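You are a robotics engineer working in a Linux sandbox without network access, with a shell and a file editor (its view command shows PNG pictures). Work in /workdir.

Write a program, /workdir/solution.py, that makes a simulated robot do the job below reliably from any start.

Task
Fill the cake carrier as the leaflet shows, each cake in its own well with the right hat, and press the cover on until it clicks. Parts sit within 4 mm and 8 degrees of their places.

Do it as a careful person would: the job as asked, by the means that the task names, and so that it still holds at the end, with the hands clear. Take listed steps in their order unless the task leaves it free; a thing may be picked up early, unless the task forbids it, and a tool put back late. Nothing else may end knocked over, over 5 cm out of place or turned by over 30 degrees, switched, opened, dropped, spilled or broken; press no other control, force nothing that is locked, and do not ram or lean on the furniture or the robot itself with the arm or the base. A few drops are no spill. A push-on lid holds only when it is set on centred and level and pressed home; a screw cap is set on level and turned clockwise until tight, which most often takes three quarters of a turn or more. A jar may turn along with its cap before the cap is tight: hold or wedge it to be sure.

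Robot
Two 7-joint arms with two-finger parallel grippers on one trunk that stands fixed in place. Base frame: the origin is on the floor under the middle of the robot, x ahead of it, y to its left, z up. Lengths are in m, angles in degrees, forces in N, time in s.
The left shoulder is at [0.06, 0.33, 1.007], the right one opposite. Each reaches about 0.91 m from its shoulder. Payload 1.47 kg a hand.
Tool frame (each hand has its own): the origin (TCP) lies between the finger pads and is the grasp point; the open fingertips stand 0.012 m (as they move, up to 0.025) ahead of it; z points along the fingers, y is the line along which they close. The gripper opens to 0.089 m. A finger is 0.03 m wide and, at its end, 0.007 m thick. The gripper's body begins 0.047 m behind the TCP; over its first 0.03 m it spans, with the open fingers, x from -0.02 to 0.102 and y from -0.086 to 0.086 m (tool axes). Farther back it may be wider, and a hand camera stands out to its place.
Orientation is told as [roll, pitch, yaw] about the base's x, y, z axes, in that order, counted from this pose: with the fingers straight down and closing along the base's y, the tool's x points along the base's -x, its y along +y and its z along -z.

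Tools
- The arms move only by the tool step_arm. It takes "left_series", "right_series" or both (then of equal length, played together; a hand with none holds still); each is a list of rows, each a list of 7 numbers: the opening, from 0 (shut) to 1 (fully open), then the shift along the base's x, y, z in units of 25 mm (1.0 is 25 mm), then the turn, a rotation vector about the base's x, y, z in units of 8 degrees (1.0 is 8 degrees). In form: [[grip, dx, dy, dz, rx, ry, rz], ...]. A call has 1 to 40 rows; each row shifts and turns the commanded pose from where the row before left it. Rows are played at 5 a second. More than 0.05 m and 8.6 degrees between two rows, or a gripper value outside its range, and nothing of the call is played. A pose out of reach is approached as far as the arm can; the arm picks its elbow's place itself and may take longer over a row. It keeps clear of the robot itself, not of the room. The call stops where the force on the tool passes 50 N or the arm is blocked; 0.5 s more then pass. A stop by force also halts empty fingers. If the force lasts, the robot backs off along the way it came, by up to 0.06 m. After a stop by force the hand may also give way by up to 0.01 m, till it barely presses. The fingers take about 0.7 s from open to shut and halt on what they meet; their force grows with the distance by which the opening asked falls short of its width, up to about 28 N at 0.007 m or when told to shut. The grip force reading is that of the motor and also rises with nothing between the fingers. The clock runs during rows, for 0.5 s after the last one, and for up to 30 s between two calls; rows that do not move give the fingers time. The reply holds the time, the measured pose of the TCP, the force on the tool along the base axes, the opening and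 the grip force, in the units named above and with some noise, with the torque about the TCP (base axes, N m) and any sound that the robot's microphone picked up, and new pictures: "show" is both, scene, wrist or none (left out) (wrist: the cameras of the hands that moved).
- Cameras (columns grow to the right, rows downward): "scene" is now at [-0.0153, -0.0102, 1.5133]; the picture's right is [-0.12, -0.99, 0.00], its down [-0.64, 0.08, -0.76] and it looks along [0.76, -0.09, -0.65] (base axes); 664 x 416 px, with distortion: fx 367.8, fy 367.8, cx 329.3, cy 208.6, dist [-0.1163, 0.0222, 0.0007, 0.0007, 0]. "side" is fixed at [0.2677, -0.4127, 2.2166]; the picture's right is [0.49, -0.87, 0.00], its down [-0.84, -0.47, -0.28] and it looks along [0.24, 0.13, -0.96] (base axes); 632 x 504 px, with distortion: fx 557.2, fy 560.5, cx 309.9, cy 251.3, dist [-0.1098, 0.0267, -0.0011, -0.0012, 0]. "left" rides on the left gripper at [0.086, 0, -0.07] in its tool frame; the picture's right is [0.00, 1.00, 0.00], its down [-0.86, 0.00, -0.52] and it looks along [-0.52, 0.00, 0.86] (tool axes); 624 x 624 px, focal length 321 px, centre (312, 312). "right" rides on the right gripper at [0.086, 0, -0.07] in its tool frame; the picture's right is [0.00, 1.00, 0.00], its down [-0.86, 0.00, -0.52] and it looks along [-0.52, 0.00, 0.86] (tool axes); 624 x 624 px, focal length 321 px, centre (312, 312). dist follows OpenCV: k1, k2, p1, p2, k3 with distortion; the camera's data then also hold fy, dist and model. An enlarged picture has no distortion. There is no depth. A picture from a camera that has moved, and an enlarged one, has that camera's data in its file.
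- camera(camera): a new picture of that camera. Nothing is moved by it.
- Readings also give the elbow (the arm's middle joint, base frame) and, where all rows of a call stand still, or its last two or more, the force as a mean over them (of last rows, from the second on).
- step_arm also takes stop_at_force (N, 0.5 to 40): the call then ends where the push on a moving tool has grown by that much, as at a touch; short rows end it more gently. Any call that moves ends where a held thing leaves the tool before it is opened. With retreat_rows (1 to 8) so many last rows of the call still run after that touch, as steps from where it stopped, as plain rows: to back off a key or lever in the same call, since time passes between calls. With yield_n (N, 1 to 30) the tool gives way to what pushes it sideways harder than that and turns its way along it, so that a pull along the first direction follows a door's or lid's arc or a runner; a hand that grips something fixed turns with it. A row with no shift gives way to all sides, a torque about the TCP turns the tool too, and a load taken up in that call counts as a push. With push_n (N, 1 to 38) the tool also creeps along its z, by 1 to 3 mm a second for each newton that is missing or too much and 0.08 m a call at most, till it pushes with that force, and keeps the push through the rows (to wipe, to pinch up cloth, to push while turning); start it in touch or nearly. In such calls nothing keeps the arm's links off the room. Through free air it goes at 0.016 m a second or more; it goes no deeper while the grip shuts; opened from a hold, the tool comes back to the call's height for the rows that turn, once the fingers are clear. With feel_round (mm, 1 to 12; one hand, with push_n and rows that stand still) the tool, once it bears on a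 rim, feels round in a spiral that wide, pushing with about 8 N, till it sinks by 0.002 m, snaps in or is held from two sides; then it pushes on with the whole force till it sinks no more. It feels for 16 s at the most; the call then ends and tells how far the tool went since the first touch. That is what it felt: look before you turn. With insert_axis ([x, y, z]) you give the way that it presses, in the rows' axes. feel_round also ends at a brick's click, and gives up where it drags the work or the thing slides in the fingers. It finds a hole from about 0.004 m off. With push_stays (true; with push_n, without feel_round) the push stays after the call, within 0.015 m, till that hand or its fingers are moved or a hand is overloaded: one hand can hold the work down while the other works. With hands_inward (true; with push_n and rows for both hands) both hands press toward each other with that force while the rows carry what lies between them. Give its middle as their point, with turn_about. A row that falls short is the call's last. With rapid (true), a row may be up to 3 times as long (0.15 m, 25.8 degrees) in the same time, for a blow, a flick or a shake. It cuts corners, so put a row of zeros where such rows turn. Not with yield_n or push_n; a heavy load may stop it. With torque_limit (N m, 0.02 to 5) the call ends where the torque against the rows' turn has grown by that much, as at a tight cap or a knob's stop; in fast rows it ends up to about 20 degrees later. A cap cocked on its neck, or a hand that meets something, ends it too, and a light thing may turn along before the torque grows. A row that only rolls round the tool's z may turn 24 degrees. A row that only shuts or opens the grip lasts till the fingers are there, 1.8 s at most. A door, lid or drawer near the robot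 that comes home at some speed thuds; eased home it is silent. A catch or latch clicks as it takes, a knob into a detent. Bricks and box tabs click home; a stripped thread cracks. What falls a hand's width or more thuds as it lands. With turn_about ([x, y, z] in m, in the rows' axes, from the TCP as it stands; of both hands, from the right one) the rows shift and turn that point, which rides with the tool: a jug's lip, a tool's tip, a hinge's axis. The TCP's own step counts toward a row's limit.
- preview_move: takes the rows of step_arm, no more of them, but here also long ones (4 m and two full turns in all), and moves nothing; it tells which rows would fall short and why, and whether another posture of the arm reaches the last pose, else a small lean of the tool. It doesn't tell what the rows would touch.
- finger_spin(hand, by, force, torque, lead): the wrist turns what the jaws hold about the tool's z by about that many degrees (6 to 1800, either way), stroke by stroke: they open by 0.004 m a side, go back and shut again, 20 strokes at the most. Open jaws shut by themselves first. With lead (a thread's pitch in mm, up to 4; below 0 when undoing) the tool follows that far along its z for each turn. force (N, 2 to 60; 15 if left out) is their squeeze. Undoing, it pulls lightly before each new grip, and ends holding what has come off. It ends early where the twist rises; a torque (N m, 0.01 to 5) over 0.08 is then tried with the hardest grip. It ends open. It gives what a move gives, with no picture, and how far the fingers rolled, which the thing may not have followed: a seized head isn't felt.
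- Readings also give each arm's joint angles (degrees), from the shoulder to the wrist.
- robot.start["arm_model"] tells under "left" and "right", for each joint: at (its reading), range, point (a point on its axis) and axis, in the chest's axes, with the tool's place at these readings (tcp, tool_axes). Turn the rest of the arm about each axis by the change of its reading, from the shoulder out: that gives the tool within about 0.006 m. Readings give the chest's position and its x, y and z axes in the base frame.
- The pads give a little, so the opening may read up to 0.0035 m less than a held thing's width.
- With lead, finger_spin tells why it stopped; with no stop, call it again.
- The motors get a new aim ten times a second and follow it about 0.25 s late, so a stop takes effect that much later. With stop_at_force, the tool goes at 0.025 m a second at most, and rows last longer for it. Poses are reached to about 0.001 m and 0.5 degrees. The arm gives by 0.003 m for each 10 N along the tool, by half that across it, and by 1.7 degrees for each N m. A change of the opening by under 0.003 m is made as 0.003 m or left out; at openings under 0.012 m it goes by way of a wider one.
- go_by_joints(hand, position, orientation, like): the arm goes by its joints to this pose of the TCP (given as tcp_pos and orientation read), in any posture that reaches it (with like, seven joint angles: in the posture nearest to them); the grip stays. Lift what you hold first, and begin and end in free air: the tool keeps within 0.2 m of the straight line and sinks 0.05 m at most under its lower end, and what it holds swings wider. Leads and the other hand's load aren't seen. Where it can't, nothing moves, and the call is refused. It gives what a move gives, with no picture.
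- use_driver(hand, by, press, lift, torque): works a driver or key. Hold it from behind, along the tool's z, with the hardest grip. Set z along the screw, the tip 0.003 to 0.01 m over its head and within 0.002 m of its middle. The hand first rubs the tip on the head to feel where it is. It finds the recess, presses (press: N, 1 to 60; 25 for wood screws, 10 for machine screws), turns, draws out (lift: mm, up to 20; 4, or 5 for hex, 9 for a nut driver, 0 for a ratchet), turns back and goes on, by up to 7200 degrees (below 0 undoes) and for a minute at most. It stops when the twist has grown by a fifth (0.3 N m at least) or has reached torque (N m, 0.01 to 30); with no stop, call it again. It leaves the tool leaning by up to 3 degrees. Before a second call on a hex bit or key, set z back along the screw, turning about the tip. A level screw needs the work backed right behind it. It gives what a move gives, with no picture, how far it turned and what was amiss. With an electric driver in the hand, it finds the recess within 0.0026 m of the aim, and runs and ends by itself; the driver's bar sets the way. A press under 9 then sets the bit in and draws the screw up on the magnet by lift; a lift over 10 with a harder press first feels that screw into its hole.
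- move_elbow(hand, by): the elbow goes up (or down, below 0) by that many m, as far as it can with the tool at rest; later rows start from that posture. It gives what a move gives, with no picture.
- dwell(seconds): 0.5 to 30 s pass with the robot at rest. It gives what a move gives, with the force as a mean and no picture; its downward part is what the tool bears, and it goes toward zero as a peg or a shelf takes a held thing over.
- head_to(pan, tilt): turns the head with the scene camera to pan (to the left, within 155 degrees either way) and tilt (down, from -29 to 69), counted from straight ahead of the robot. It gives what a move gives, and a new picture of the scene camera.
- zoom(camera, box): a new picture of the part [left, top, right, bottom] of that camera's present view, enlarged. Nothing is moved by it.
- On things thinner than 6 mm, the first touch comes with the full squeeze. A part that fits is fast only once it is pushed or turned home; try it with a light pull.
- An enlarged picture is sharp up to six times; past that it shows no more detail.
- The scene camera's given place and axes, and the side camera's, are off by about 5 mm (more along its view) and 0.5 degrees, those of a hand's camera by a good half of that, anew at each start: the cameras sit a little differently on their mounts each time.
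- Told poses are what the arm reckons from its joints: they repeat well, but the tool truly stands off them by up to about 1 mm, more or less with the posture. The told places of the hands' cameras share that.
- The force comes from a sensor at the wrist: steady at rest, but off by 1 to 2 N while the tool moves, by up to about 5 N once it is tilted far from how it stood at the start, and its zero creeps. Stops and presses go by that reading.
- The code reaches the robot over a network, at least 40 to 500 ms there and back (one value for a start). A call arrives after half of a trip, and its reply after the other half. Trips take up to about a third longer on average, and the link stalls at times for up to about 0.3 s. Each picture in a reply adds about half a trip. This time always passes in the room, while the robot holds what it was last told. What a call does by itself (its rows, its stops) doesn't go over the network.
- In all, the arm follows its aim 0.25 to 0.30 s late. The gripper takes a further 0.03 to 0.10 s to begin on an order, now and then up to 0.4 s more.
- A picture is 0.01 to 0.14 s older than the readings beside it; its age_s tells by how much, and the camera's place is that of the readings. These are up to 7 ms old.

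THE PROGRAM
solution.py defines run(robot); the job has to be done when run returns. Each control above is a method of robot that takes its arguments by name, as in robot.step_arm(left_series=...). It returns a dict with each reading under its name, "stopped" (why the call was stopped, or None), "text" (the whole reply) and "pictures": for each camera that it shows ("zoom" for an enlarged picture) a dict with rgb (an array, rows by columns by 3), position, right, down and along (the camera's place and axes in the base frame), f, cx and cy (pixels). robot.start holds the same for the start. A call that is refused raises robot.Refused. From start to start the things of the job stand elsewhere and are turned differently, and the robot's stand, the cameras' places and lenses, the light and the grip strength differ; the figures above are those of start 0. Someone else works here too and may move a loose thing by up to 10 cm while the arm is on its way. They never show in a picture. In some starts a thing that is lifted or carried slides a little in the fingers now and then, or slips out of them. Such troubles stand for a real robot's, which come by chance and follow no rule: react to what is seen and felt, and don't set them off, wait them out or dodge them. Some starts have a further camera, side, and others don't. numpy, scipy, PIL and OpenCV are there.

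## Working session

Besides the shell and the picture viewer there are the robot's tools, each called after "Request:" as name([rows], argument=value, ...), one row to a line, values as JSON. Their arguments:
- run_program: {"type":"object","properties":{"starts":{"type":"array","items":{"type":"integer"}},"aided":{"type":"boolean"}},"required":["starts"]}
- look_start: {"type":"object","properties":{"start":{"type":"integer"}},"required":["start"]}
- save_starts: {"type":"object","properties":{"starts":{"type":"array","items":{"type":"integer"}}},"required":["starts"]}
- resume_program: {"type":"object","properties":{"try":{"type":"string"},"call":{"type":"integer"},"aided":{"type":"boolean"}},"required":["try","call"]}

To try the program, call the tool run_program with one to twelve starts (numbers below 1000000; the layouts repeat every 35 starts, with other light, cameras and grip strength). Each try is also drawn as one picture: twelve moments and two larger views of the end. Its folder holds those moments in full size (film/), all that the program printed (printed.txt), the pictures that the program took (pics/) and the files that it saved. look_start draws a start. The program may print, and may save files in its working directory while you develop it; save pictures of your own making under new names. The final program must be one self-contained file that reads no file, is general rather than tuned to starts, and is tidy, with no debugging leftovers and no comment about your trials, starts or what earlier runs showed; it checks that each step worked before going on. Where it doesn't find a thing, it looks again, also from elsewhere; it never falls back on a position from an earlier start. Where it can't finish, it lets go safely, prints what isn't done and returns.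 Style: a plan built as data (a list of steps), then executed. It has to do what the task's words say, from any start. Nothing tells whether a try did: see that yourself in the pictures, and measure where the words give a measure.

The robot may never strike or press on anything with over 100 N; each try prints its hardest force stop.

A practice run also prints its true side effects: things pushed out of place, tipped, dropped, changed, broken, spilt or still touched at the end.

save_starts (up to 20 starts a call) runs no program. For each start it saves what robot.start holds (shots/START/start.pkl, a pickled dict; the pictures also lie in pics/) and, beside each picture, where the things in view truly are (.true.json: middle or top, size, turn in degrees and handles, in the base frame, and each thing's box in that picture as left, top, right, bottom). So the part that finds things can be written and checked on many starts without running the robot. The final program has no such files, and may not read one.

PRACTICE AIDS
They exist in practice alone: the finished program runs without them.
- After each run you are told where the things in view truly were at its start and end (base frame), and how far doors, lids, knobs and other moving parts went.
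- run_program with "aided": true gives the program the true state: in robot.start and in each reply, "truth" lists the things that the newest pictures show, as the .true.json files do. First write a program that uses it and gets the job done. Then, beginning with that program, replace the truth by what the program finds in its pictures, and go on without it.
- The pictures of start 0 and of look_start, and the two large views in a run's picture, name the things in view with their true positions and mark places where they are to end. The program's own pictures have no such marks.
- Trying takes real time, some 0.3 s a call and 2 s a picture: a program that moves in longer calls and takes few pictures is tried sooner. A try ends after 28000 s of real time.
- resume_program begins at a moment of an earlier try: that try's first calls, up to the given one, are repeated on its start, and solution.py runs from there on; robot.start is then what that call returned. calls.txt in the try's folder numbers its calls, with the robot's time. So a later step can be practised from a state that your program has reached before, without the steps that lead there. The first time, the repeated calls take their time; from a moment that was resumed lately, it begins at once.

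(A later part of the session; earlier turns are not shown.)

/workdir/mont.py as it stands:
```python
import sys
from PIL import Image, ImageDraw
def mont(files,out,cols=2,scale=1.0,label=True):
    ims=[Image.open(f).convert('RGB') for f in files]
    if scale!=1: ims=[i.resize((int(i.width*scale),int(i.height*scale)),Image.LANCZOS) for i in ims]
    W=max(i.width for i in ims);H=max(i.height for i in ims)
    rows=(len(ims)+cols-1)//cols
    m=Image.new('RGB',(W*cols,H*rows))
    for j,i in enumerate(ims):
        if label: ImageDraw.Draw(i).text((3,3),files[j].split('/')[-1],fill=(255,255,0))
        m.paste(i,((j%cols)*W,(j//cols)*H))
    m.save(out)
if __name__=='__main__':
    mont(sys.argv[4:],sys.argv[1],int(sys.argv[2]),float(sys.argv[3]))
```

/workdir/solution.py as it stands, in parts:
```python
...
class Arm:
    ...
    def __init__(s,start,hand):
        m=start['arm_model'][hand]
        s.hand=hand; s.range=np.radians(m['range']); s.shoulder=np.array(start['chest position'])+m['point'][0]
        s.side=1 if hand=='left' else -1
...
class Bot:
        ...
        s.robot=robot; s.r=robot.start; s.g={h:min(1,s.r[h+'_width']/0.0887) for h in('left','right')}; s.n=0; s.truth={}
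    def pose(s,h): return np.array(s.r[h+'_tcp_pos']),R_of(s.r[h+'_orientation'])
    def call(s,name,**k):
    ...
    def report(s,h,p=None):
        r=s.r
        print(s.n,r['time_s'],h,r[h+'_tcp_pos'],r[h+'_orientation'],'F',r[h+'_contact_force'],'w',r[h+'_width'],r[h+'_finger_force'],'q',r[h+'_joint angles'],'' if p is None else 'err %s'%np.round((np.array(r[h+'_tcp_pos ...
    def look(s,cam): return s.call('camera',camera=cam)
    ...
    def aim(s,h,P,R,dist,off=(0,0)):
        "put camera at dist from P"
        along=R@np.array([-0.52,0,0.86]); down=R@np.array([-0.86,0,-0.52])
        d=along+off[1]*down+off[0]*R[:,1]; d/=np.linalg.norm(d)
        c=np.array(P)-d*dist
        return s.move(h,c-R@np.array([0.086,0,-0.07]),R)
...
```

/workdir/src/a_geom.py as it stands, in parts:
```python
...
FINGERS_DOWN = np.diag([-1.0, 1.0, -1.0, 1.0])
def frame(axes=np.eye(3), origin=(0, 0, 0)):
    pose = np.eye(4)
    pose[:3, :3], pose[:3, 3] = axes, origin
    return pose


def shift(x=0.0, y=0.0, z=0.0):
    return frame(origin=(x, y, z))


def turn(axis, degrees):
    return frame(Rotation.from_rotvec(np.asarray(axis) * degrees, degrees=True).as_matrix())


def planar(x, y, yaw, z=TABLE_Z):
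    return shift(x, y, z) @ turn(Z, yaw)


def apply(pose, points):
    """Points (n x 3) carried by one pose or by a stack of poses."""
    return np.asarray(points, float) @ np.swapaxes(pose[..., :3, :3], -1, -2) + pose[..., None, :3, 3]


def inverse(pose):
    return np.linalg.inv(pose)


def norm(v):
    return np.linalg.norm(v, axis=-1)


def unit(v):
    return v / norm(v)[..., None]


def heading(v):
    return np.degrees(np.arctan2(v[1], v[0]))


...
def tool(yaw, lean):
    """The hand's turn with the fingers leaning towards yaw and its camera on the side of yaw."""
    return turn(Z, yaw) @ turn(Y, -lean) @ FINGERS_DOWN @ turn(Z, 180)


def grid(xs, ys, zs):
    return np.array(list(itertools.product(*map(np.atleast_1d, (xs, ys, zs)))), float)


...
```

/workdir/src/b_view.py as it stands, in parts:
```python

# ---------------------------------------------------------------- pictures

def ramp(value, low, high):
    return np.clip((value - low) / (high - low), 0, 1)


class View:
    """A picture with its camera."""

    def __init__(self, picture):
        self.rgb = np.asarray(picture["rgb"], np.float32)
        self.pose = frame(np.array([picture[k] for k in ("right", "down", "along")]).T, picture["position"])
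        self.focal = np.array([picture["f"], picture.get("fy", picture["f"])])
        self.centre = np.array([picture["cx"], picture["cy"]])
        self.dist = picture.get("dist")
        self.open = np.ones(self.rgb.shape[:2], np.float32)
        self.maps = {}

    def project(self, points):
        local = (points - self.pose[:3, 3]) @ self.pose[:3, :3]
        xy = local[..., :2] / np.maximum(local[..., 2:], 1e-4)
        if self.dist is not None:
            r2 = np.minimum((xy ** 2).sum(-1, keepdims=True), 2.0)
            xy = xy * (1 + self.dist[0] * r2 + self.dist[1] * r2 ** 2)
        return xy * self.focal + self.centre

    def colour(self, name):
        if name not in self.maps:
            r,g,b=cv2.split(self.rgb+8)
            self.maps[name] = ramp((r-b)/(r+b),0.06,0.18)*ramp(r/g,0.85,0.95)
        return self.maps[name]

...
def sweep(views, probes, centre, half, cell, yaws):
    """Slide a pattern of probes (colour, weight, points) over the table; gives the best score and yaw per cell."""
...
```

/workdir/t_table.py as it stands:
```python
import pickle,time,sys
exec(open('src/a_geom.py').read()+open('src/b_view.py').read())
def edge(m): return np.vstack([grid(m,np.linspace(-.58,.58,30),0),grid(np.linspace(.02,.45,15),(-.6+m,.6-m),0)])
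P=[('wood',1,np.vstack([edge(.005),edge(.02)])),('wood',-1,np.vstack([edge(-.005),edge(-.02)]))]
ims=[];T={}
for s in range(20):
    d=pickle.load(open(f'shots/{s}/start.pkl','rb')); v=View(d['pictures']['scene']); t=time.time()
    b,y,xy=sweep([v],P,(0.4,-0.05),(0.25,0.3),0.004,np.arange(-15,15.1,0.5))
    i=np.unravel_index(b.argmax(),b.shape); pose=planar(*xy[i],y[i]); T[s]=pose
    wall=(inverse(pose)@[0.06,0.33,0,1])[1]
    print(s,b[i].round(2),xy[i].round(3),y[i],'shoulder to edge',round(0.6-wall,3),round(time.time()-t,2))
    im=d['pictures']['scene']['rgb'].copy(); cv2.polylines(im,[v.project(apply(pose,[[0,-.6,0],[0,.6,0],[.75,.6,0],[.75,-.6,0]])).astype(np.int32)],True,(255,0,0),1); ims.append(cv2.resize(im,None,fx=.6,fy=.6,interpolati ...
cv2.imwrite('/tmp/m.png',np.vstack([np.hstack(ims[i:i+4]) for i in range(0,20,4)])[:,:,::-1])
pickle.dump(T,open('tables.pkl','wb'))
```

View /tmp/m.png

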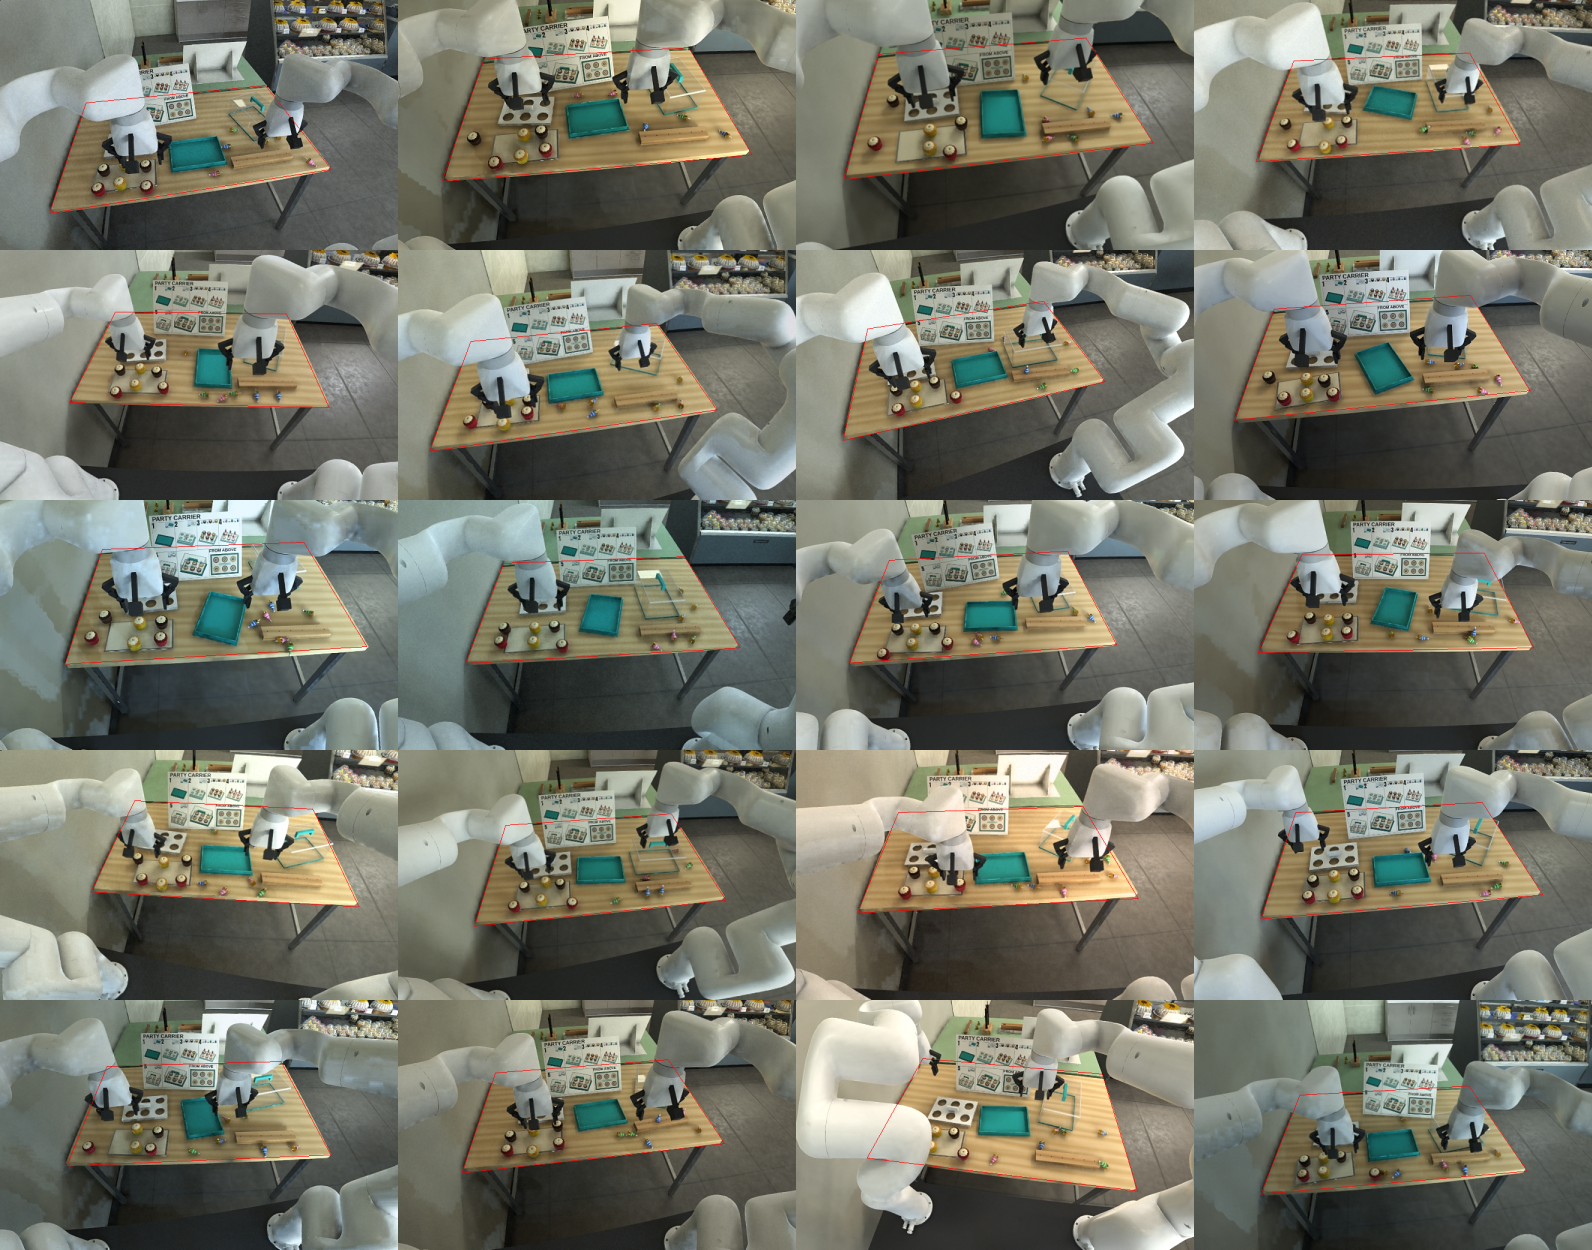

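```bash
cd /workdir/src && cat > d_arm.py <<'EOF'

# ---------------------------------------------------------------- the robot's body and its motion

FULL_WIDTH = 0.0888
CAMERA_AT = np.array([0.086, 0.0, -0.07])
CAMERA_LEAN = 31.0


class Trouble(Exception):
    """A step went wrong and is worth another try."""


def tip_ahead(width):
    """How far the fingertips stand ahead of the TCP."""
    return np.sqrt(0.055 ** 2 - (width / 2 - 0.009) ** 2) - 0.030


def hand_balls(width):
    """The gripper and its camera as balls (x, y, z, radius) in the tool frame."""
    tip, half = tip_ahead(width), width / 2
    pads = [(x, half + 0.0035, tip - back, 0.0035) for x in (-0.0115, 0, 0.0115) for back in (0.0035, 0.012)]
    shanks = [(x, half + 0.006, tip - back, 0.006) for x in (-0.009, 0.009) for back in (0.023, 0.035)]
    side = np.array(pads + shanks + [
        (0, half + 0.014, tip - 0.048, 0.016), (0, half + 0.026, tip - 0.063, 0.017),
        (0, half / 2 + 0.031, tip / 2 - 0.077, 0.018), (0, 0.017, -0.067, 0.022),
        (0, 0.024, -0.095, 0.029), (0.086, 0.007, -0.076, 0.023)])
    middle = [(0.05, 0, -0.092, 0.016), (0, 0, -0.125, 0.041), (0, 0, -0.16, 0.041)]
    return np.vstack([side, side * (1, -1, 1, 1), middle])


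class Solids:
    """Obstacles, each a box (pose, half sides) padded by a radius."""

    def __init__(self, boxes):
        poses, halves, pads = zip(*boxes)
        self.into, self.half, self.pad = inverse(np.array(poses)), np.array(halves, float), np.array(pads)

    def distances(self, points, which=slice(None)):
        into = self.into[which].astype(np.float32)
        local = points.astype(np.float32) @ into[:, :3, :3].reshape(-1, 3).T + into[:, :3, 3].ravel()
        out = np.abs(local).reshape(len(points), -1, 3) - self.half[which].astype(np.float32)
        x, y, z = out[..., 0], out[..., 1], out[..., 2]
        beyond = np.sqrt(np.maximum(x, 0) ** 2 + np.maximum(y, 0) ** 2 + np.maximum(z, 0) ** 2)
        return beyond + np.minimum(np.maximum(np.maximum(x, y), z), 0) - self.pad[which]

    def gap(self, points, radii):
        """The least clearance, up to 0.05, of each of n sets of balls (n x k x 3)."""
        middles = points.mean(0)
        spread = norm(points - middles).max(0) + radii
        near = self.distances(middles) - spread[:, None] < 0.05
        gaps = np.full(len(points), 0.05)
        balls = near.any(1)
        if balls.any():
            each = self.distances(points[:, balls].reshape(-1, 3), near.any(0)).min(1)
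            gaps = np.minimum(gaps, (each.reshape(len(points), -1) - radii[balls]).min(1))
        return gaps


def spins(axis, angles):
    return Rotation.from_rotvec(np.outer(angles, axis)).as_matrix()


class Arm:
    """Kinematics of one arm; joint angles are in radians."""

    UPPER = np.array([0.0525, 0, 0.293])
    FORE = np.array([-0.0775, 0, 0.3425])
    HAND = np.array([-0.076, 0, 0.2468])
    FLIP = np.diag([-1.0, -1.0, 1.0])
    LINKS = [("shoulder", [(0, 0, -0.19, 0.055), (0, 0, -0.1, 0.055)]),
             ("upper", [(0, 0.085, 0, 0.055), (0, 0.08, 0.1, 0.055), (0, 0, 0.17, 0.055)]),
             ("elbow", [(0, 0, 0, 0.055), (0, 0.09, 0, 0.052), (-0.0775, 0.085, 0.06, 0.052),
                        (-0.0775, 0, 0.08, 0.05), (-0.0775, 0, 0.17, 0.05)]),
             ("fore", [(0, 0.04, -0.13, 0.045), (0, 0.075, -0.07, 0.04), (0, 0.075, 0, 0.045)]),
             ("wrist", [(0, 0, 0, 0.047), (-0.076, 0, -0.025, 0.047), (-0.076, 0, 0.02, 0.045),
                        (-0.076, 0, 0.07, 0.043)])]
    RADII = np.array([ball[3] for _, balls in LINKS for ball in balls])

    def __init__(self, start, name):
        model = start["arm_model"][name]
        self.name, self.side = name, 1 if name == "left" else -1
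        self.limits = np.radians(np.array(model["range"]) + (6, -6))
        self.shoulder = np.array(start["chest position"]) + model["point"][0]

    def frames(self, q):
        """Axes and origin of each link for a stack of postures."""
        k, n = -self.side, len(q)
        shoulder = np.tile(self.shoulder, (n, 1))
        upper = spins(Z, k * q[:, 0]) @ spins(Y, q[:, 1])
        rolled = upper @ spins(Z, k * q[:, 2])
        elbow_at, elbow = shoulder + rolled @ self.UPPER, rolled @ spins(Y, q[:, 3])
        wrist_at, fore = elbow_at + elbow @ self.FORE, elbow @ spins(Z, k * q[:, 4])
        wrist = fore @ spins(Y, q[:, 5])
        return {"shoulder": (np.tile(np.eye(3), (n, 1, 1)), shoulder), "upper": (upper, shoulder),
                "elbow": (elbow, elbow_at), "fore": (fore, wrist_at), "wrist": (wrist, wrist_at),
                "tool": (wrist @ spins(Z, k * q[:, 6]) @ self.FLIP, wrist_at + wrist @ self.HAND)}

    def tool_pose(self, q):
        axes, origin = self.frames(q[None])["tool"]
        return frame(axes[0], origin[0])

    def solve(self, pose):
        """The postures that reach a pose, for each of a fine row of angles of the last joint."""
        k = -self.side
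        q7 = np.radians(np.arange(-168, 169, 2.0))
        wrist = pose[:3, :3] @ self.FLIP @ spins(Z, -k * q7)
        span = pose[:3, 3] - wrist @ self.HAND - self.shoulder
        a, b = norm(self.UPPER), norm(self.FORE)
        cos_bend = (norm(span) ** 2 - a * a - b * b) / (2 * a * b)
        fits = np.abs(cos_bend) < 0.99
        if not fits.any():
            return np.zeros((0, 7))
        q7, wrist, span = q7[fits], wrist[fits], unit(span[fits])
        q4 = np.arccos(cos_bend[fits]) + np.arctan2(*self.UPPER[::2]) - np.arctan2(*self.FORE[::2])
        bend = spins(Y, q4)
        own_span, own_fore = unit(self.UPPER + bend @ self.FORE), bend[:, :, 2]
        along = (own_span * own_fore).sum(1)
        own_out = own_fore - along[:, None] * own_span
        lean = (wrist[:, :, 1] * span).sum(1)
        across = wrist[:, :, 1] - lean[:, None] * span + 1e-12
        cos_swivel = -along * lean / (norm(own_out) * norm(across))
        sin_swivel = np.sqrt(np.clip(1 - cos_swivel ** 2, 0, 1))
        own = np.stack([own_span, unit(own_out), np.cross(own_span, unit(own_out))], -2)
        found = []
        for sign in (1, -1):
            out = cos_swivel[:, None] * unit(across) + sign * sin_swivel[:, None] * np.cross(span, unit(across))
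            rolled = np.stack([span, out, np.cross(span, out)], -1) @ own
            rest = np.swapaxes(rolled @ bend, 1, 2) @ wrist
            q5, q6 = np.arctan2(-rest[:, 0, 1], rest[:, 1, 1]), np.arctan2(-rest[:, 2, 0], rest[:, 2, 2])
            for way in (1, -1):
                q1 = np.arctan2(way * rolled[:, 1, 2], way * rolled[:, 0, 2])
                q2 = way * np.arccos(np.clip(rolled[:, 2, 2], -1, 1))
                q3 = np.arctan2(way * rolled[:, 2, 1], -way * rolled[:, 2, 0])
                found.append(np.stack([k * q1, q2, k * q3, q4, k * q5, q6, q7], 1)[sin_swivel > 0])
        q = np.vstack(found)
        return q[((q > self.limits[:, 0]) & (q < self.limits[:, 1])).all(1)]

    def strain(self, q):
        """How awkward postures are: twisted, near a limit or near a singularity."""
        spare = np.minimum(q - self.limits[:, 0], self.limits[:, 1] - q)
        return (q ** 2 @ (0.25, 0.05, 0.4, 0, 0.12, 0, 0.03) + np.exp(-spare / 0.1).sum(1)
                + 0.5 * np.exp(-(q[:, 5] / 0.2) ** 2) + np.exp(-(q[:, 3] - 0.5) / 0.15))

    def balls(self, q, tool_balls):
        frames = self.frames(q)
        parts = [(name, np.array(balls)[:, :3] * (1, self.side, 1)) for name, balls in self.LINKS]
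        points = [at @ np.swapaxes(frames[name][0], 1, 2) + frames[name][1][:, None]
                  for name, at in parts + [("tool", tool_balls[:, :3])]]
        return np.concatenate(points, 1), np.concatenate([self.RADII, tool_balls[:, 3]])

    def gap(self, q, tool_balls, solids):
        """The clearance of each posture from the obstacles and from the arm itself."""
        points, radii = self.balls(q, tool_balls)
        gaps = solids.gap(points[:, 2:], radii[2:])
        for inner, outer in ((slice(0, 5), slice(10, None)), (slice(5, 11), slice(17, None))):
            apart = norm(points[:, inner, None] - points[:, None, outer]) - radii[inner, None] - radii[outer]
            gaps = np.minimum(gaps, apart.min((1, 2), initial=1.0))
        return gaps

    def posture(self, pose, tool_balls, solids, near=None, pull=0.1):
        """The easiest free posture for a pose and its cost, or None."""
        q = self.solve(pose)
        cost = self.strain(q) + (0 if near is None else pull * ((q - near) ** 2).sum(1))
        order = np.argsort(cost)
        for batch in (order[:12], order[12::3]):
            if len(batch):
                gaps = self.gap(q[batch], tool_balls, solids)
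                if gaps.max() > 0:
                    total = np.where(gaps > 0, cost[batch] + 0.5 * np.exp(-np.abs(gaps) / 0.015), np.inf)
                    return q[batch[total.argmin()]], total.min()
        return None

    def route(self, start, goal, tool_balls, solids):
        """Postures that lead to the goal along straight, free lines in joint space."""
        ends = np.minimum(self.gap(np.array([start, goal]), tool_balls, solids), 0.004) - 0.002

        def free(a, b, least):
            steps = np.linspace(a, b, int(np.abs(b - a).max() / 0.05) + 3)
            return self.gap(steps, tool_balls, solids).min() > least

        if free(start, goal, ends.min()):
            return [goal]
        chance = np.random.default_rng(0)
        from_start, from_goal = [], []
        for spread in np.linspace(0.1, 0.9, 300):
            via = start + chance.uniform() * (goal - start) + chance.normal(0, spread, 7) - 0.2 * np.eye(7)[1]
            via = np.clip(via, *self.limits.T)
            if self.gap(via[None], tool_balls, solids)[0] < 0.005:
                continue
            first, last = free(start, via, ends[0]), free(via, goal, ends[1])
            if first and last:
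                return [via, goal]
            pairs = [(via, b) for b in from_goal[-4:] if first] + [(a, via) for a in from_start[-4:] if last]
            for a, b in pairs:
                if free(a, b, 0.002):
                    return [a, b, goal]
            from_start += [via] * int(first)
            from_goal += [via] * int(last)
        raise Trouble(f"no free way for the {self.name} arm")


class Hand(Arm):
    """One arm with its gripper and its camera, as it is driven."""

    def __init__(self, robot, name):
        super().__init__(robot.start, name)
        self.robot, self.reply = robot, robot.start
        self.aim, self.opening = self.pose, FULL_WIDTH
        self.mount = np.eye(4)

    def read(self, what):
        return np.array(self.reply[f"{self.name}_{what}"], float)

    @property
    def pose(self):
        axes = Rotation.from_euler("xyz", self.read("orientation"), degrees=True).as_matrix()
        return frame(axes, self.read("tcp_pos")) @ FINGERS_DOWN

    @property
    def joints(self):
        return np.radians(self.read("joint angles"))

    def go(self, q, splits=4):
        """Go to a posture by the joints, in halves where the way is bent or is refused."""
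        pose, half_way = self.tool_pose(q), (self.joints + q) / 2
        sag = self.tool_pose(half_way)[:3, 3] - (pose[:3, 3] + self.pose[:3, 3]) / 2
        if not splits or (norm(sag) < 0.08 and sag[2] > -0.03):
            angles = Rotation.from_matrix((pose @ FINGERS_DOWN)[:3, :3]).as_euler("xyz", degrees=True)
            try:
                self.reply = self.robot.go_by_joints(hand=self.name, position=pose[:3, 3].tolist(),
                                                     orientation=angles.tolist(), like=np.degrees(q).tolist())
            except self.robot.Refused as why:
                if not splits:
                    raise Trouble(f"the {self.name} arm refused a move: {why}")
            else:
                self.aim = self.pose if self.reply["stopped"] else pose
                if self.reply["stopped"]:
                    raise Trouble(f"the {self.name} arm stopped: {self.reply['stopped']}")
                return
        self.go(half_way, splits - 1)
        self.go(q, splits - 1)

    def line(self, pose, stride=0.02, rest=0, **options):
        """Move straight to a pose; tells whether the hand got there without a stop."""
        way = pose[:3, 3] - self.aim[:3, 3]
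        twist = Rotation.from_matrix(pose[:3, :3] @ self.aim[:3, :3].T).as_rotvec(degrees=True)
        count = int(np.clip(np.ceil(max(norm(way) / stride, norm(twist) / 5)), 1, 40 - rest))
        grip = float(np.clip(self.opening / FULL_WIDTH, 0, 1))
        rows = [[grip, *(way / count / 0.025).tolist(), *(twist / count / 8).tolist()]] * count
        self.reply = self.robot.step_arm(**{f"{self.name}_series": rows + [[grip] + [0.0] * 6] * rest}, **options)
        self.aim = self.pose if self.reply["stopped"] else pose
        return not self.reply["stopped"]

    def grip(self, opening):
        if opening != self.opening:
            self.opening = opening
            self.line(self.aim, rest=2)

    def view(self, picture):
        view = View(picture)
        return view

    def look(self):
        return self.view(self.robot.camera(camera=self.name)["pictures"][self.name])

    def camera_pose(self, place, yaw, lean):
        """The tool pose that has the camera at a place, looking lean degrees off straight down towards yaw."""
        return shift(*place) @ tool(yaw, CAMERA_LEAN + lean) @ shift(*-CAMERA_AT)
EOF
cd /workdir && python3 - <<'EOF'
import re
s=open('src/b_view.py').read()
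s=s.replace('''        self.rgb = np.asarray(picture["rgb"], np.float32)
''','''        self.rgb = np.asarray(picture["rgb"], np.float32)
        self.rgb *= wood_gains(self.rgb)
''').replace('''class View:''','''def wood_gains(rgb):
    """The gains that give the table top its standard colour."""
    pixels = rgb[::4, ::4].reshape(-1, 3)
    pixels = pixels[pixels[:, 1] > 60]
    warmth = (pixels[:, 0] - pixels[:, 2]) / (pixels[:, 0] + pixels[:, 2])
    level = np.percentile(warmth, 88)
    for _ in range(4):
        wood = np.abs(warmth - level) < 0.05
        level = np.median(warmth[wood])
    return np.float32((170, 142, 92)) / np.median(pixels[wood], 0)


class View:''').replace('ramp((r-b)/(r+b),0.06,0.18)*ramp(r/g,0.85,0.95)','ramp((r-b)/(r+b),0.13,0.24)*ramp(g,40,70)')
open('src/b_view.py','w').write(s)
EOF
python3 t_table.py
cat > exp.py <<'EOF'
import pickle
def run(robot):
    H={n:Hand(robot,n) for n in('left','right')}
    def edge(m): return np.vstack([grid(m,np.linspace(-.58,.58,30),0),grid(np.linspace(.02,.45,15),(-.6+m,.6-m),0)])
    P=[('wood',1,np.vstack([edge(.005),edge(.02)])),('wood',-1,np.vstack([edge(-.005),edge(-.02)]))]
    b,y,xy=sweep([View(robot.start['pictures']['scene'])],P,(0.4,-0.05),(0.25,0.3),0.004,np.arange(-15,15.1,0.5))
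    i=np.unravel_index(b.argmax(),b.shape); T=planar(*xy[i],y[i]); yaw=y[i]
    truth={}
    def solids(h,top=0.9):
        o=H['left' if h.name=='right' else 'right']; p,r=o.balls(o.joints[None],hand_balls(o.opening))
        return Solids([(T@shift(.375,0,0),(.375,.6,top-.74),0),(T@shift(0,1.115,0),(2,.5,2),0),(T@shift(.62,.15,0),(.22,.4,.36),0),
          (shift(-.3,0,.6),(.46,.5,.16),0),(shift(-.15,0,1),(0,0,.6),.05)]+[(shift(*a),(0,0,0),c+.02) for a,c in zip(p[0],r)])
    shots=[]
    def goto(h,poses,top=.9):
        S=solids(h,top); tb=hand_balls(h.opening)
        c=[x for x in (h.posture(p,tb,S,h.joints) for p in poses) if x]
        if not c: print('unreachable'); return False
        q=min(c,key=lambda x:x[1])[0]
        try: way=h.route(h.joints,q,tb,S)
        except Trouble as e: print(e); return False
        for w in way: h.go(w)
        print(h.name,len(way),np.degrees(q).round(),np.degrees(h.joints-q).round(1),h.reply['time_s']); return True
    def shot(h,tag,at=None,rad=None):
        if at is None: r=robot.camera(camera=h.name); pic=r['pictures'][h.name]
        else:
            v=View(shots[-1]['pic']); u=v.project(np.array(at)); k=rad*v.focal[0]/norm(np.array(at)-v.pose[:3,3])
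            r=robot.zoom(camera=h.name,box=[float(np.clip(x,0,624)) for x in (*(u-k),*(u+k))]); pic=r['pictures']['zoom']
        for t in r.get('truth',[]): truth[t['name'],tuple(t['centre'])]=t
        shots.append(dict(tag=tag,hand=h.name,pic=pic,pose=h.pose,width=float(h.read('width'))))
    def station(h,y,x=0.13,z=0.47): return [h.camera_pose(apply(T,[[x,y,z]])[0],yaw+d,-5) for d in (0,15,-15,30,-30)]
    L,R=H['left'],H['right']
    if goto(R,station(R,-.4)): shot(R,'s0')
    if goto(L,station(L,.38)): shot(L,'s1')
    if goto(L,station(L,.1)): shot(L,'s2')
    goto(L,station(L,.38,0.0))
    if goto(R,station(R,-.12)): shot(R,'s3'); shot(R,'leaf',apply(T,[[.47,.02,.07]])[0],.13)
    def close(h,name,d,rad,k=0):
        c=[t for t in truth.values() if name in t['name']]
        if len(c)<=k: return
        p=np.array(c[k]['centre']); az=heading(p-h.shoulder)
        for lean in (0,15,30):
            poses=[h.camera_pose(p+apply(turn(Z,a)@turn(Y,-lean-8),[[0,0,d]])[0],a,lean) for a in (az,az+25,az-25)]
            if goto(h,poses,.885 if h is R else .8):
                shot(h,name); 
                if rad: shot(h,name+' zoom',p,rad)
                return
    close(R,'base',.3,0); close(R,'hat',.29,.06); close(R,'hat',.29,.06,3); close(R,'cover',.3,0)
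    goto(R,station(R,-.4,0.0))
    close(L,'insert',.26,0); close(L,'cake',.22,.06)
    pickle.dump(dict(shots=shots,truth=list(truth.values()),table=T),open('shots.pkl','wb'))
EOF
cat src/a_geom.py src/b_view.py src/d_arm.py exp.py > solution.py
```

```text
0 0.79 [ 0.468 -0.086] 3.5 shoulder to edge 0.16 0.37
1 0.81 [ 0.364 -0.09 ] -1.0 shoulder to edge 0.185 0.33
2 0.89 [ 0.352 -0.158] -5.5 shoulder to edge 0.142 0.34
3 0.75 [ 0.404 -0.062] -1.0 shoulder to edge 0.214 0.27
4 0.88 [0.432 0.002] -0.5 shoulder to edge 0.275 0.29
5 0.75 [ 0.48  -0.086] -3.0 shoulder to edge 0.207 0.3
6 0.81 [ 0.396 -0.142] -5.0 shoulder to edge 0.159 0.3
7 0.77 [0.472 0.014] 7.0 shoulder to edge 0.236 0.28
8 0.75 [ 0.392 -0.146] -1.5 shoulder to edge 0.133 0.29
9 0.91 [ 0.464 -0.07 ] 2.0 shoulder to edge 0.186 0.3
10 0.77 [ 0.384 -0.014] 0.5 shoulder to edge 0.253 0.3
11 0.76 [ 0.468 -0.026] 0.5 shoulder to edge 0.24 0.3
12 0.73 [ 0.468 -0.018] 7.0 shoulder to edge 0.205 0.29
13 0.78 [ 0.352 -0.146] -5.0 shoulder to edge 0.151 0.3
14 0.62 [ 0.504 -0.042] 4.0 shoulder to edge 0.198 0.31
15 0.77 [ 0.448 -0.146] -2.0 shoulder to edge 0.138 0.29
16 0.67 [ 0.372 -0.082] -5.5 shoulder to edge 0.22 0.3
17 0.75 [ 0.46 -0.13] -3.5 shoulder to edge 0.165 0.29
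18 0.57 [0.24  0.038] 0.5 shoulder to edge 0.306 0.28
19 0.83 [ 0.444 -0.098] -0.5 shoulder to edge 0.175 0.29
```

Request:
run_program(starts=[8,18], aided=true)

```text
start 8: the program ran to its end; ended at 40 s after 31 calls; force stops 0; side effects: none; picture: runs/016_start8/film.png
truly, at the start (base frame, m): teal carrier base middle [0.599, -0.162, 0.751], turned 157.0 degrees; white six well insert middle [0.735, 0.137, 0.761], turned -87.0 degrees; lemon bite cake middle [0.579, 0.175, 0.767], turned -92.0 degrees; blue hat pick middle [0.634, -0.391, 0.751], turned 94.0 degrees; red velvet bite cake middle [0.526, 0.363, 0.763], turned -70.0 degrees; green hat pick middle [0.58, -0.546, 0.751], turned -55.0 degrees; chocolate bite cake middle [0.63, 0.323, 0.765], turned -6.0 degrees; pink hat pick middle [0.452, -0.377, 0.75], turned -136.0 degrees; chocolate bite cake middle [0.576, 0.087, 0.767], turned -92.0 degrees; pink hat pick middle [0.581, -0.352, 0.751], turned 112.0 degrees; red velvet bite cake middle [0.494, 0.09, 0.767], turned -92.0 degrees; green hat pick middle [0.413, -0.398, 0.75], turned 117.0 degrees; lemon bite cake middle [0.483, 0.191, 0.767], turned -12.0 degrees; blue hat pick middle [0.545, -0.288, 0.75], turned 28.0 degrees; clear carrier cover middle [0.852, -0.465, 0.811], turned 7.0 degrees; pick block middle [0.484, -0.445, 0.752], turned -93.0 degrees
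truly, at the end (base frame, m): teal carrier base middle [0.599, -0.162, 0.751], turned 157.0 degrees; white six well insert middle [0.735, 0.137, 0.761], turned -87.0 degrees; lemon bite cake middle [0.579, 0.175, 0.767], turned -92.0 degrees; blue hat pick middle [0.634, -0.391, 0.751], turned 94.0 degrees; red velvet bite cake middle [0.526, 0.363, 0.763], turned -70.0 degrees; green hat pick middle [0.58, -0.546, 0.751], turned -55.0 degrees; chocolate bite cake middle [0.63, 0.323, 0.765], turned -6.0 degrees; pink hat pick middle [0.452, -0.377, 0.75], turned -136.0 degrees; chocolate bite cake middle [0.576, 0.087, 0.767], turned -92.0 degrees; pink hat pick middle [0.581, -0.352, 0.751], turned 112.0 degrees; red velvet bite cake middle [0.494, 0.09, 0.767], turned -92.0 degrees; green hat pick middle [0.413, -0.398, 0.75], turned 117.0 degrees; lemon bite cake middle [0.483, 0.191, 0.767], turned -12.0 degrees; blue hat pick middle [0.545, -0.288, 0.75], turned 28.0 degrees; clear carrier cover middle [0.852, -0.465, 0.811], turned 7.0 degrees; small baking sheet middle [0.538, 0.176, 0.742], turned -92.0 degrees
right 1 [-10. -11. -28. 109.  20.  71. -72.] [ 0.3  0.3 -0.4 -0.4 -0.   0.4 -0.1] 2.7
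left 2 [ -0. -26.   4. 127.  16.  57. -34.] [ 0.5  0.1 -0.2 -0.1 -0.4  0.2  0.6] 8.3
left 1 [ 38.  -5.   4. 108.  -5.  51.  12.] [-2.9 -0.2  2.8  0.3  0.3 -0.2  0. ] 11.3
left 3 [  3. -55.  13. 144.   6.  65.  10.] [ 0.2  0.1  0.2 -0.2 -0.3 -0.   0.2] 16.7
right 1 [  0. -29.  -1. 130.  14.  57. -34.] [ 0.5 -0.1 -0.2  0.1 -0.3 -0.2  0.2] 18.6
right 1 [ 13.  -7.  -2. 138.  37.  27. -62.] [ 2.  -0.1 -2.   0.1 -0.  -0.2 -0.2] 21.0
right 1 [  6.  -4. -19. 136.  37.  25. -62.] [-3.   0.1  3.2  0.   0.9 -0.1 -0.9] 23.5
right 1 [ -0. -14.  -9. 147.  35.  24. -62.] [ 0.4 -0.1 -0.5  0.2  0.3 -0.4 -0.4] 26.3
right 1 [-14.  33.  -3.  75.  24.  47. -44.] [-0.3 -0.1  0.5  0.2 -0.1 -0.3 -0.2] 29.5
right 1 [-23. -38. -22. 131.   9.  70. -58.] [ 0.5 -0.1 -0.5 -0.  -0.2 -0.1  0.1] 32.2
left 2 [ 22.  17.  -6. 117.   5.  15.  -4.] [-1.5 -0.2  1.5  0.1 -0.4  0.2  0.2] 36.5
left 1 [ 22.  -4.  -5. 152.  -3.   1.   2.] [ 2.2 -0.1 -2.3 -0.  -0.2  0.2  0.3] 38.7

start 18: the program ran to its end; ended at 41 s after 26 calls; force stops 0; side effects: none; picture: runs/016_start18/film.png
truly, at the start (base frame, m): teal carrier base middle [0.529, 0.039, 0.751], turned -84.0 degrees; white six well insert middle [0.553, 0.309, 0.761], turned 87.0 degrees; lemon bite cake middle [0.404, 0.35, 0.767], turned -87.0 degrees; blue hat pick middle [0.518, -0.452, 0.75], turned -173.0 degrees; red velvet bite cake middle [0.307, 0.472, 0.767], turned 122.0 degrees; green hat pick middle [0.495, -0.254, 0.752], turned -63.0 degrees; chocolate bite cake middle [0.4, 0.482, 0.767], turned 86.0 degrees; pink hat pick middle [0.497, -0.219, 0.75], turned -128.0 degrees; chocolate bite cake middle [0.408, 0.262, 0.767], turned -87.0 degrees; pink hat pick middle [0.312, 0.059, 0.751], turned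 60.0 degrees; red velvet bite cake middle [0.308, 0.195, 0.765], turned -113.0 degrees; green hat pick middle [0.339, -0.421, 0.758], turned -10.0 degrees; lemon bite cake middle [0.322, 0.346, 0.767], turned -87.0 degrees; blue hat pick middle [0.408, -0.147, 0.751], turned 86.0 degrees; clear carrier cover middle [0.649, -0.239, 0.811], turned -9.0 degrees; small baking sheet middle [0.363, 0.348, 0.742], turned -87.0 degrees
truly, at the end (base frame, m): teal carrier base middle [0.529, 0.039, 0.751], turned -84.0 degrees; white six well insert middle [0.553, 0.309, 0.761], turned 87.0 degrees; lemon bite cake middle [0.404, 0.35, 0.767], turned -87.0 degrees; blue hat pick middle [0.518, -0.452, 0.75], turned -173.0 degrees; red velvet bite cake middle [0.307, 0.472, 0.767], turned 122.0 degrees; green hat pick middle [0.495, -0.254, 0.752], turned -63.0 degrees; chocolate bite cake middle [0.4, 0.482, 0.767], turned 86.0 degrees; pink hat pick middle [0.497, -0.219, 0.75], turned -128.0 degrees; chocolate bite cake middle [0.408, 0.262, 0.767], turned -87.0 degrees; pink hat pick middle [0.312, 0.059, 0.751], turned 60.0 degrees; red velvet bite cake middle [0.308, 0.195, 0.765], turned -113.0 degrees; green hat pick middle [0.339, -0.421, 0.758], turned -10.0 degrees; lemon bite cake middle [0.322, 0.346, 0.767], turned -87.0 degrees; blue hat pick middle [0.408, -0.147, 0.751], turned 86.0 degrees; clear carrier cover middle [0.649, -0.239, 0.811], turned -9.0 degrees; small baking sheet middle [0.363, 0.348, 0.742], turned -87.0 degrees
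right 1 [-14. -54.  -9. 142.  13.  76. -52.] [ 0.7 -0.1 -0.2  0.  -0.6 -0.2  0.8] 3.2
left 1 [-12. -61.   3. 146.  -6.  71.  22.] [-0.1 -0.2 -0.   0.1  0.2 -0.1 -0.1] 7.5
left 1 [ 16. -54.  16. 142.   8.  65.  12.] [-0.  -0.2  0.2  0.2 -0.  -0.1  0.3] 9.8
left 1 [ -5. -88.  -1. 150. -12.  94.  22.] [ -70.5   29.3    8.   -14.6 -145.8 -177.1  119. ] 15.7
right 1 [ 12. -49.  20. 139.  18.  62.  -6.] [-0.2 -0.2  0.4  0.  -0.  -0.1  0.2] 17.9
right 1 [ 19.  -5.  20. 140.   5.  14.  -4.] [-0.8 -0.   0.9  0.1  0.3 -0.1 -0.5] 21.1
right 1 [ -6. -26. -19. 157.  23.  23. -54.] [ 0.4 -0.2 -0.6 -0.1 -0.6  0.3  0.6] 23.8
right 1 [ 37. -27.  11. 156.  45.  31. -70.] [ 0.7  0.1 -1.  -0.  -0.9 -0.1  0.5] 27.7
right 1 [ 11.  -7. -10. 128.  27.  35. -52.] [-1.5  0.4  1.2 -0.5  0.5  0.3 -0.6] 30.5
right 1 [-13. -79. -16. 146.   3.  96. -48.] [ 0.6 -0.2 -0.2  0.  -0.2  0.1  0.4] 34.5
left 1 [ -14.    4.   -6.  127. -138.  -35.  100.] [-4.   0.   4.3 -0.1 -0.6  0.2  0.4] 37.0
left 1 [ -31.  -17.  -12.  158. -132.  -34.   76.] [-0.9 -0.1  0.6  0.3  0.6 -0.1 -0.8] 39.3
```

```bash
cd /workdir && python3 mont.py /tmp/m.png 5 0.62 $(ls runs/016_start8/pics/*.png | grep -v /000_) && python3 - <<'EOF'
s=open('/workdir/src/d_arm.py').read()
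s=s.replace('''        self.shoulder = np.array(start''','''        self.limits[1, 0] = np.radians(-62)
        self.shoulder = np.array(start''')
s=s.replace('''        for inner, outer in ((slice(0, 5), slice(10, None)), (slice(5, 11), slice(17, None))):''','''        for inner, outer, margin in ((slice(0, 5), slice(10, None), 0.025), (slice(5, 11), slice(17, None), 0.01)):''').replace("apart.min((1, 2), initial=1.0))","apart.min((1, 2)) - margin)")
open('/workdir/src/d_arm.py','w').write(s)
s=open('/workdir/exp.py').read()
s=s.replace("station(L,.38,0.0)","station(L,.38,0.1)").replace("station(R,-.4,0.0)","station(R,-.4,0.1)").replace("apply(T,[[x,y,z]])[0],yaw+d","np.maximum(apply(T,[[x,y,z]])[0],(0.42,-9,0)),yaw+d")
open('/workdir/exp.py','w').write(s)
EOF
cat src/a_geom.py src/b_view.py src/d_arm.py exp.py > solution.py
```

```text
(no output)
```

View /tmp/m.png

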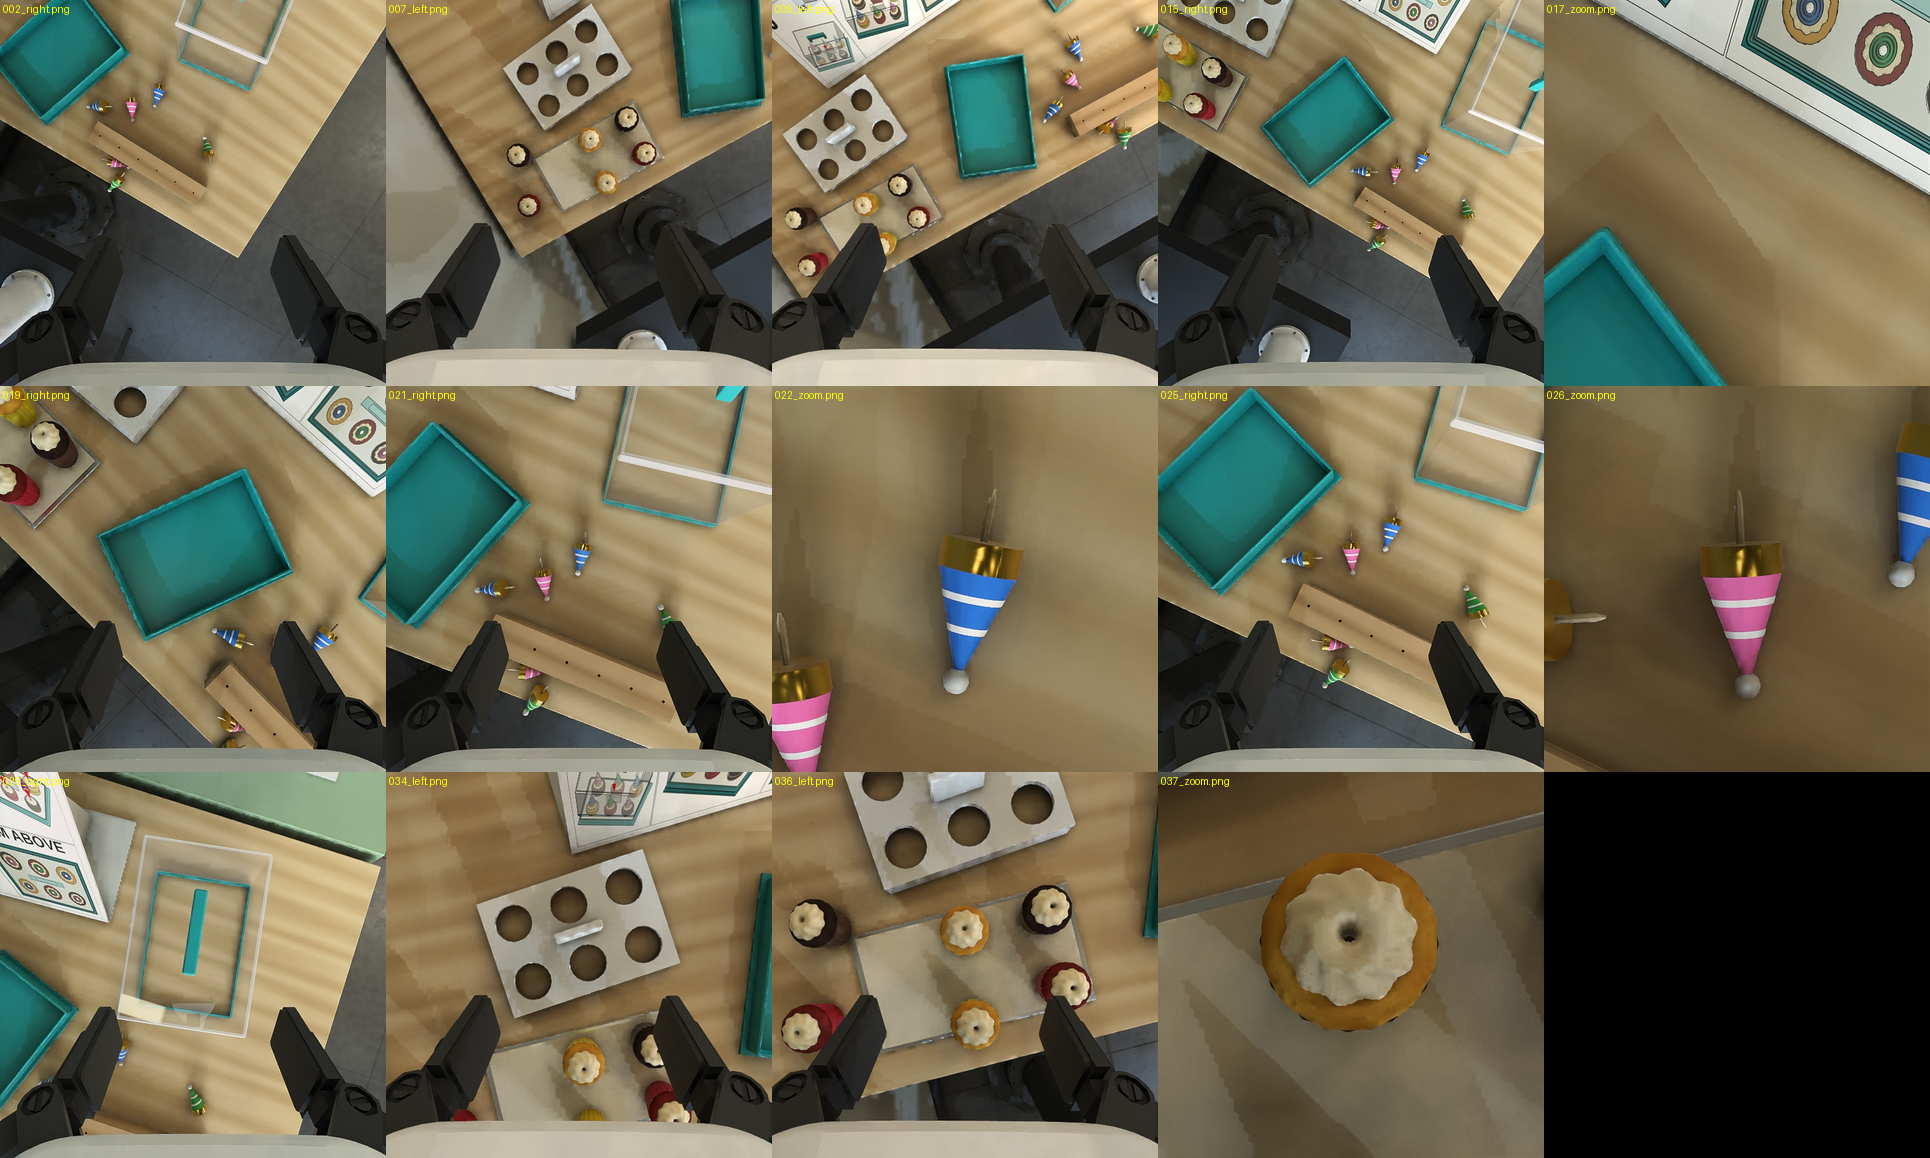

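```bash
cd /workdir && python3 - <<'EOF'
s=open('/workdir/exp.py').read()
s=s.replace("def station(h,y,x=0.13,z=0.47)","def station(h,y,lean=0,x=0.15,z=0.47)").replace("yaw+d,-5) for d in (0,15,-15,30,-30)]","yaw+d,lean) for d in (0,12,-12)]")
s=s.replace("station(R,-.4)): shot","station(R,-.42,12)): shot").replace("station(L,.1)): shot(L,'s2')","station(L,.1,15)): shot(L,'s2'); shot(L,'leaf',apply(T,[[.53,.04,.08]])[0],.17)")
s=s.replace("station(R,-.12)): shot(R,'s3'); shot(R,'leaf',apply(T,[[.47,.02,.07]])[0],.13)","station(R,-.17,-5)): shot(R,'s3')").replace("station(L,.38,0.1)","station(L,.38,0,0.1)").replace("station(R,-.4,0.1)","station(R,-.4,0,0.1)")
s=s.replace("print(h.name,len(way),np.degrees(q).round(),np.degrees(h.joints-q).round(1),h.reply['time_s']); return True","""
        if np.abs(h.joints-q).max()>0.15 or len(way)>2: print(h.name,len(way),np.degrees(q).round(),np.degrees(h.joints-q).round(1),h.reply['time_s'])
        return True""")
open('/workdir/exp.py','w').write(s)
EOF
cat src/a_geom.py src/b_view.py src/d_arm.py exp.py > solution.py; python3 -c "import ast;ast.parse(open('/workdir/solution.py').read())"
```

```text
(no output)
```

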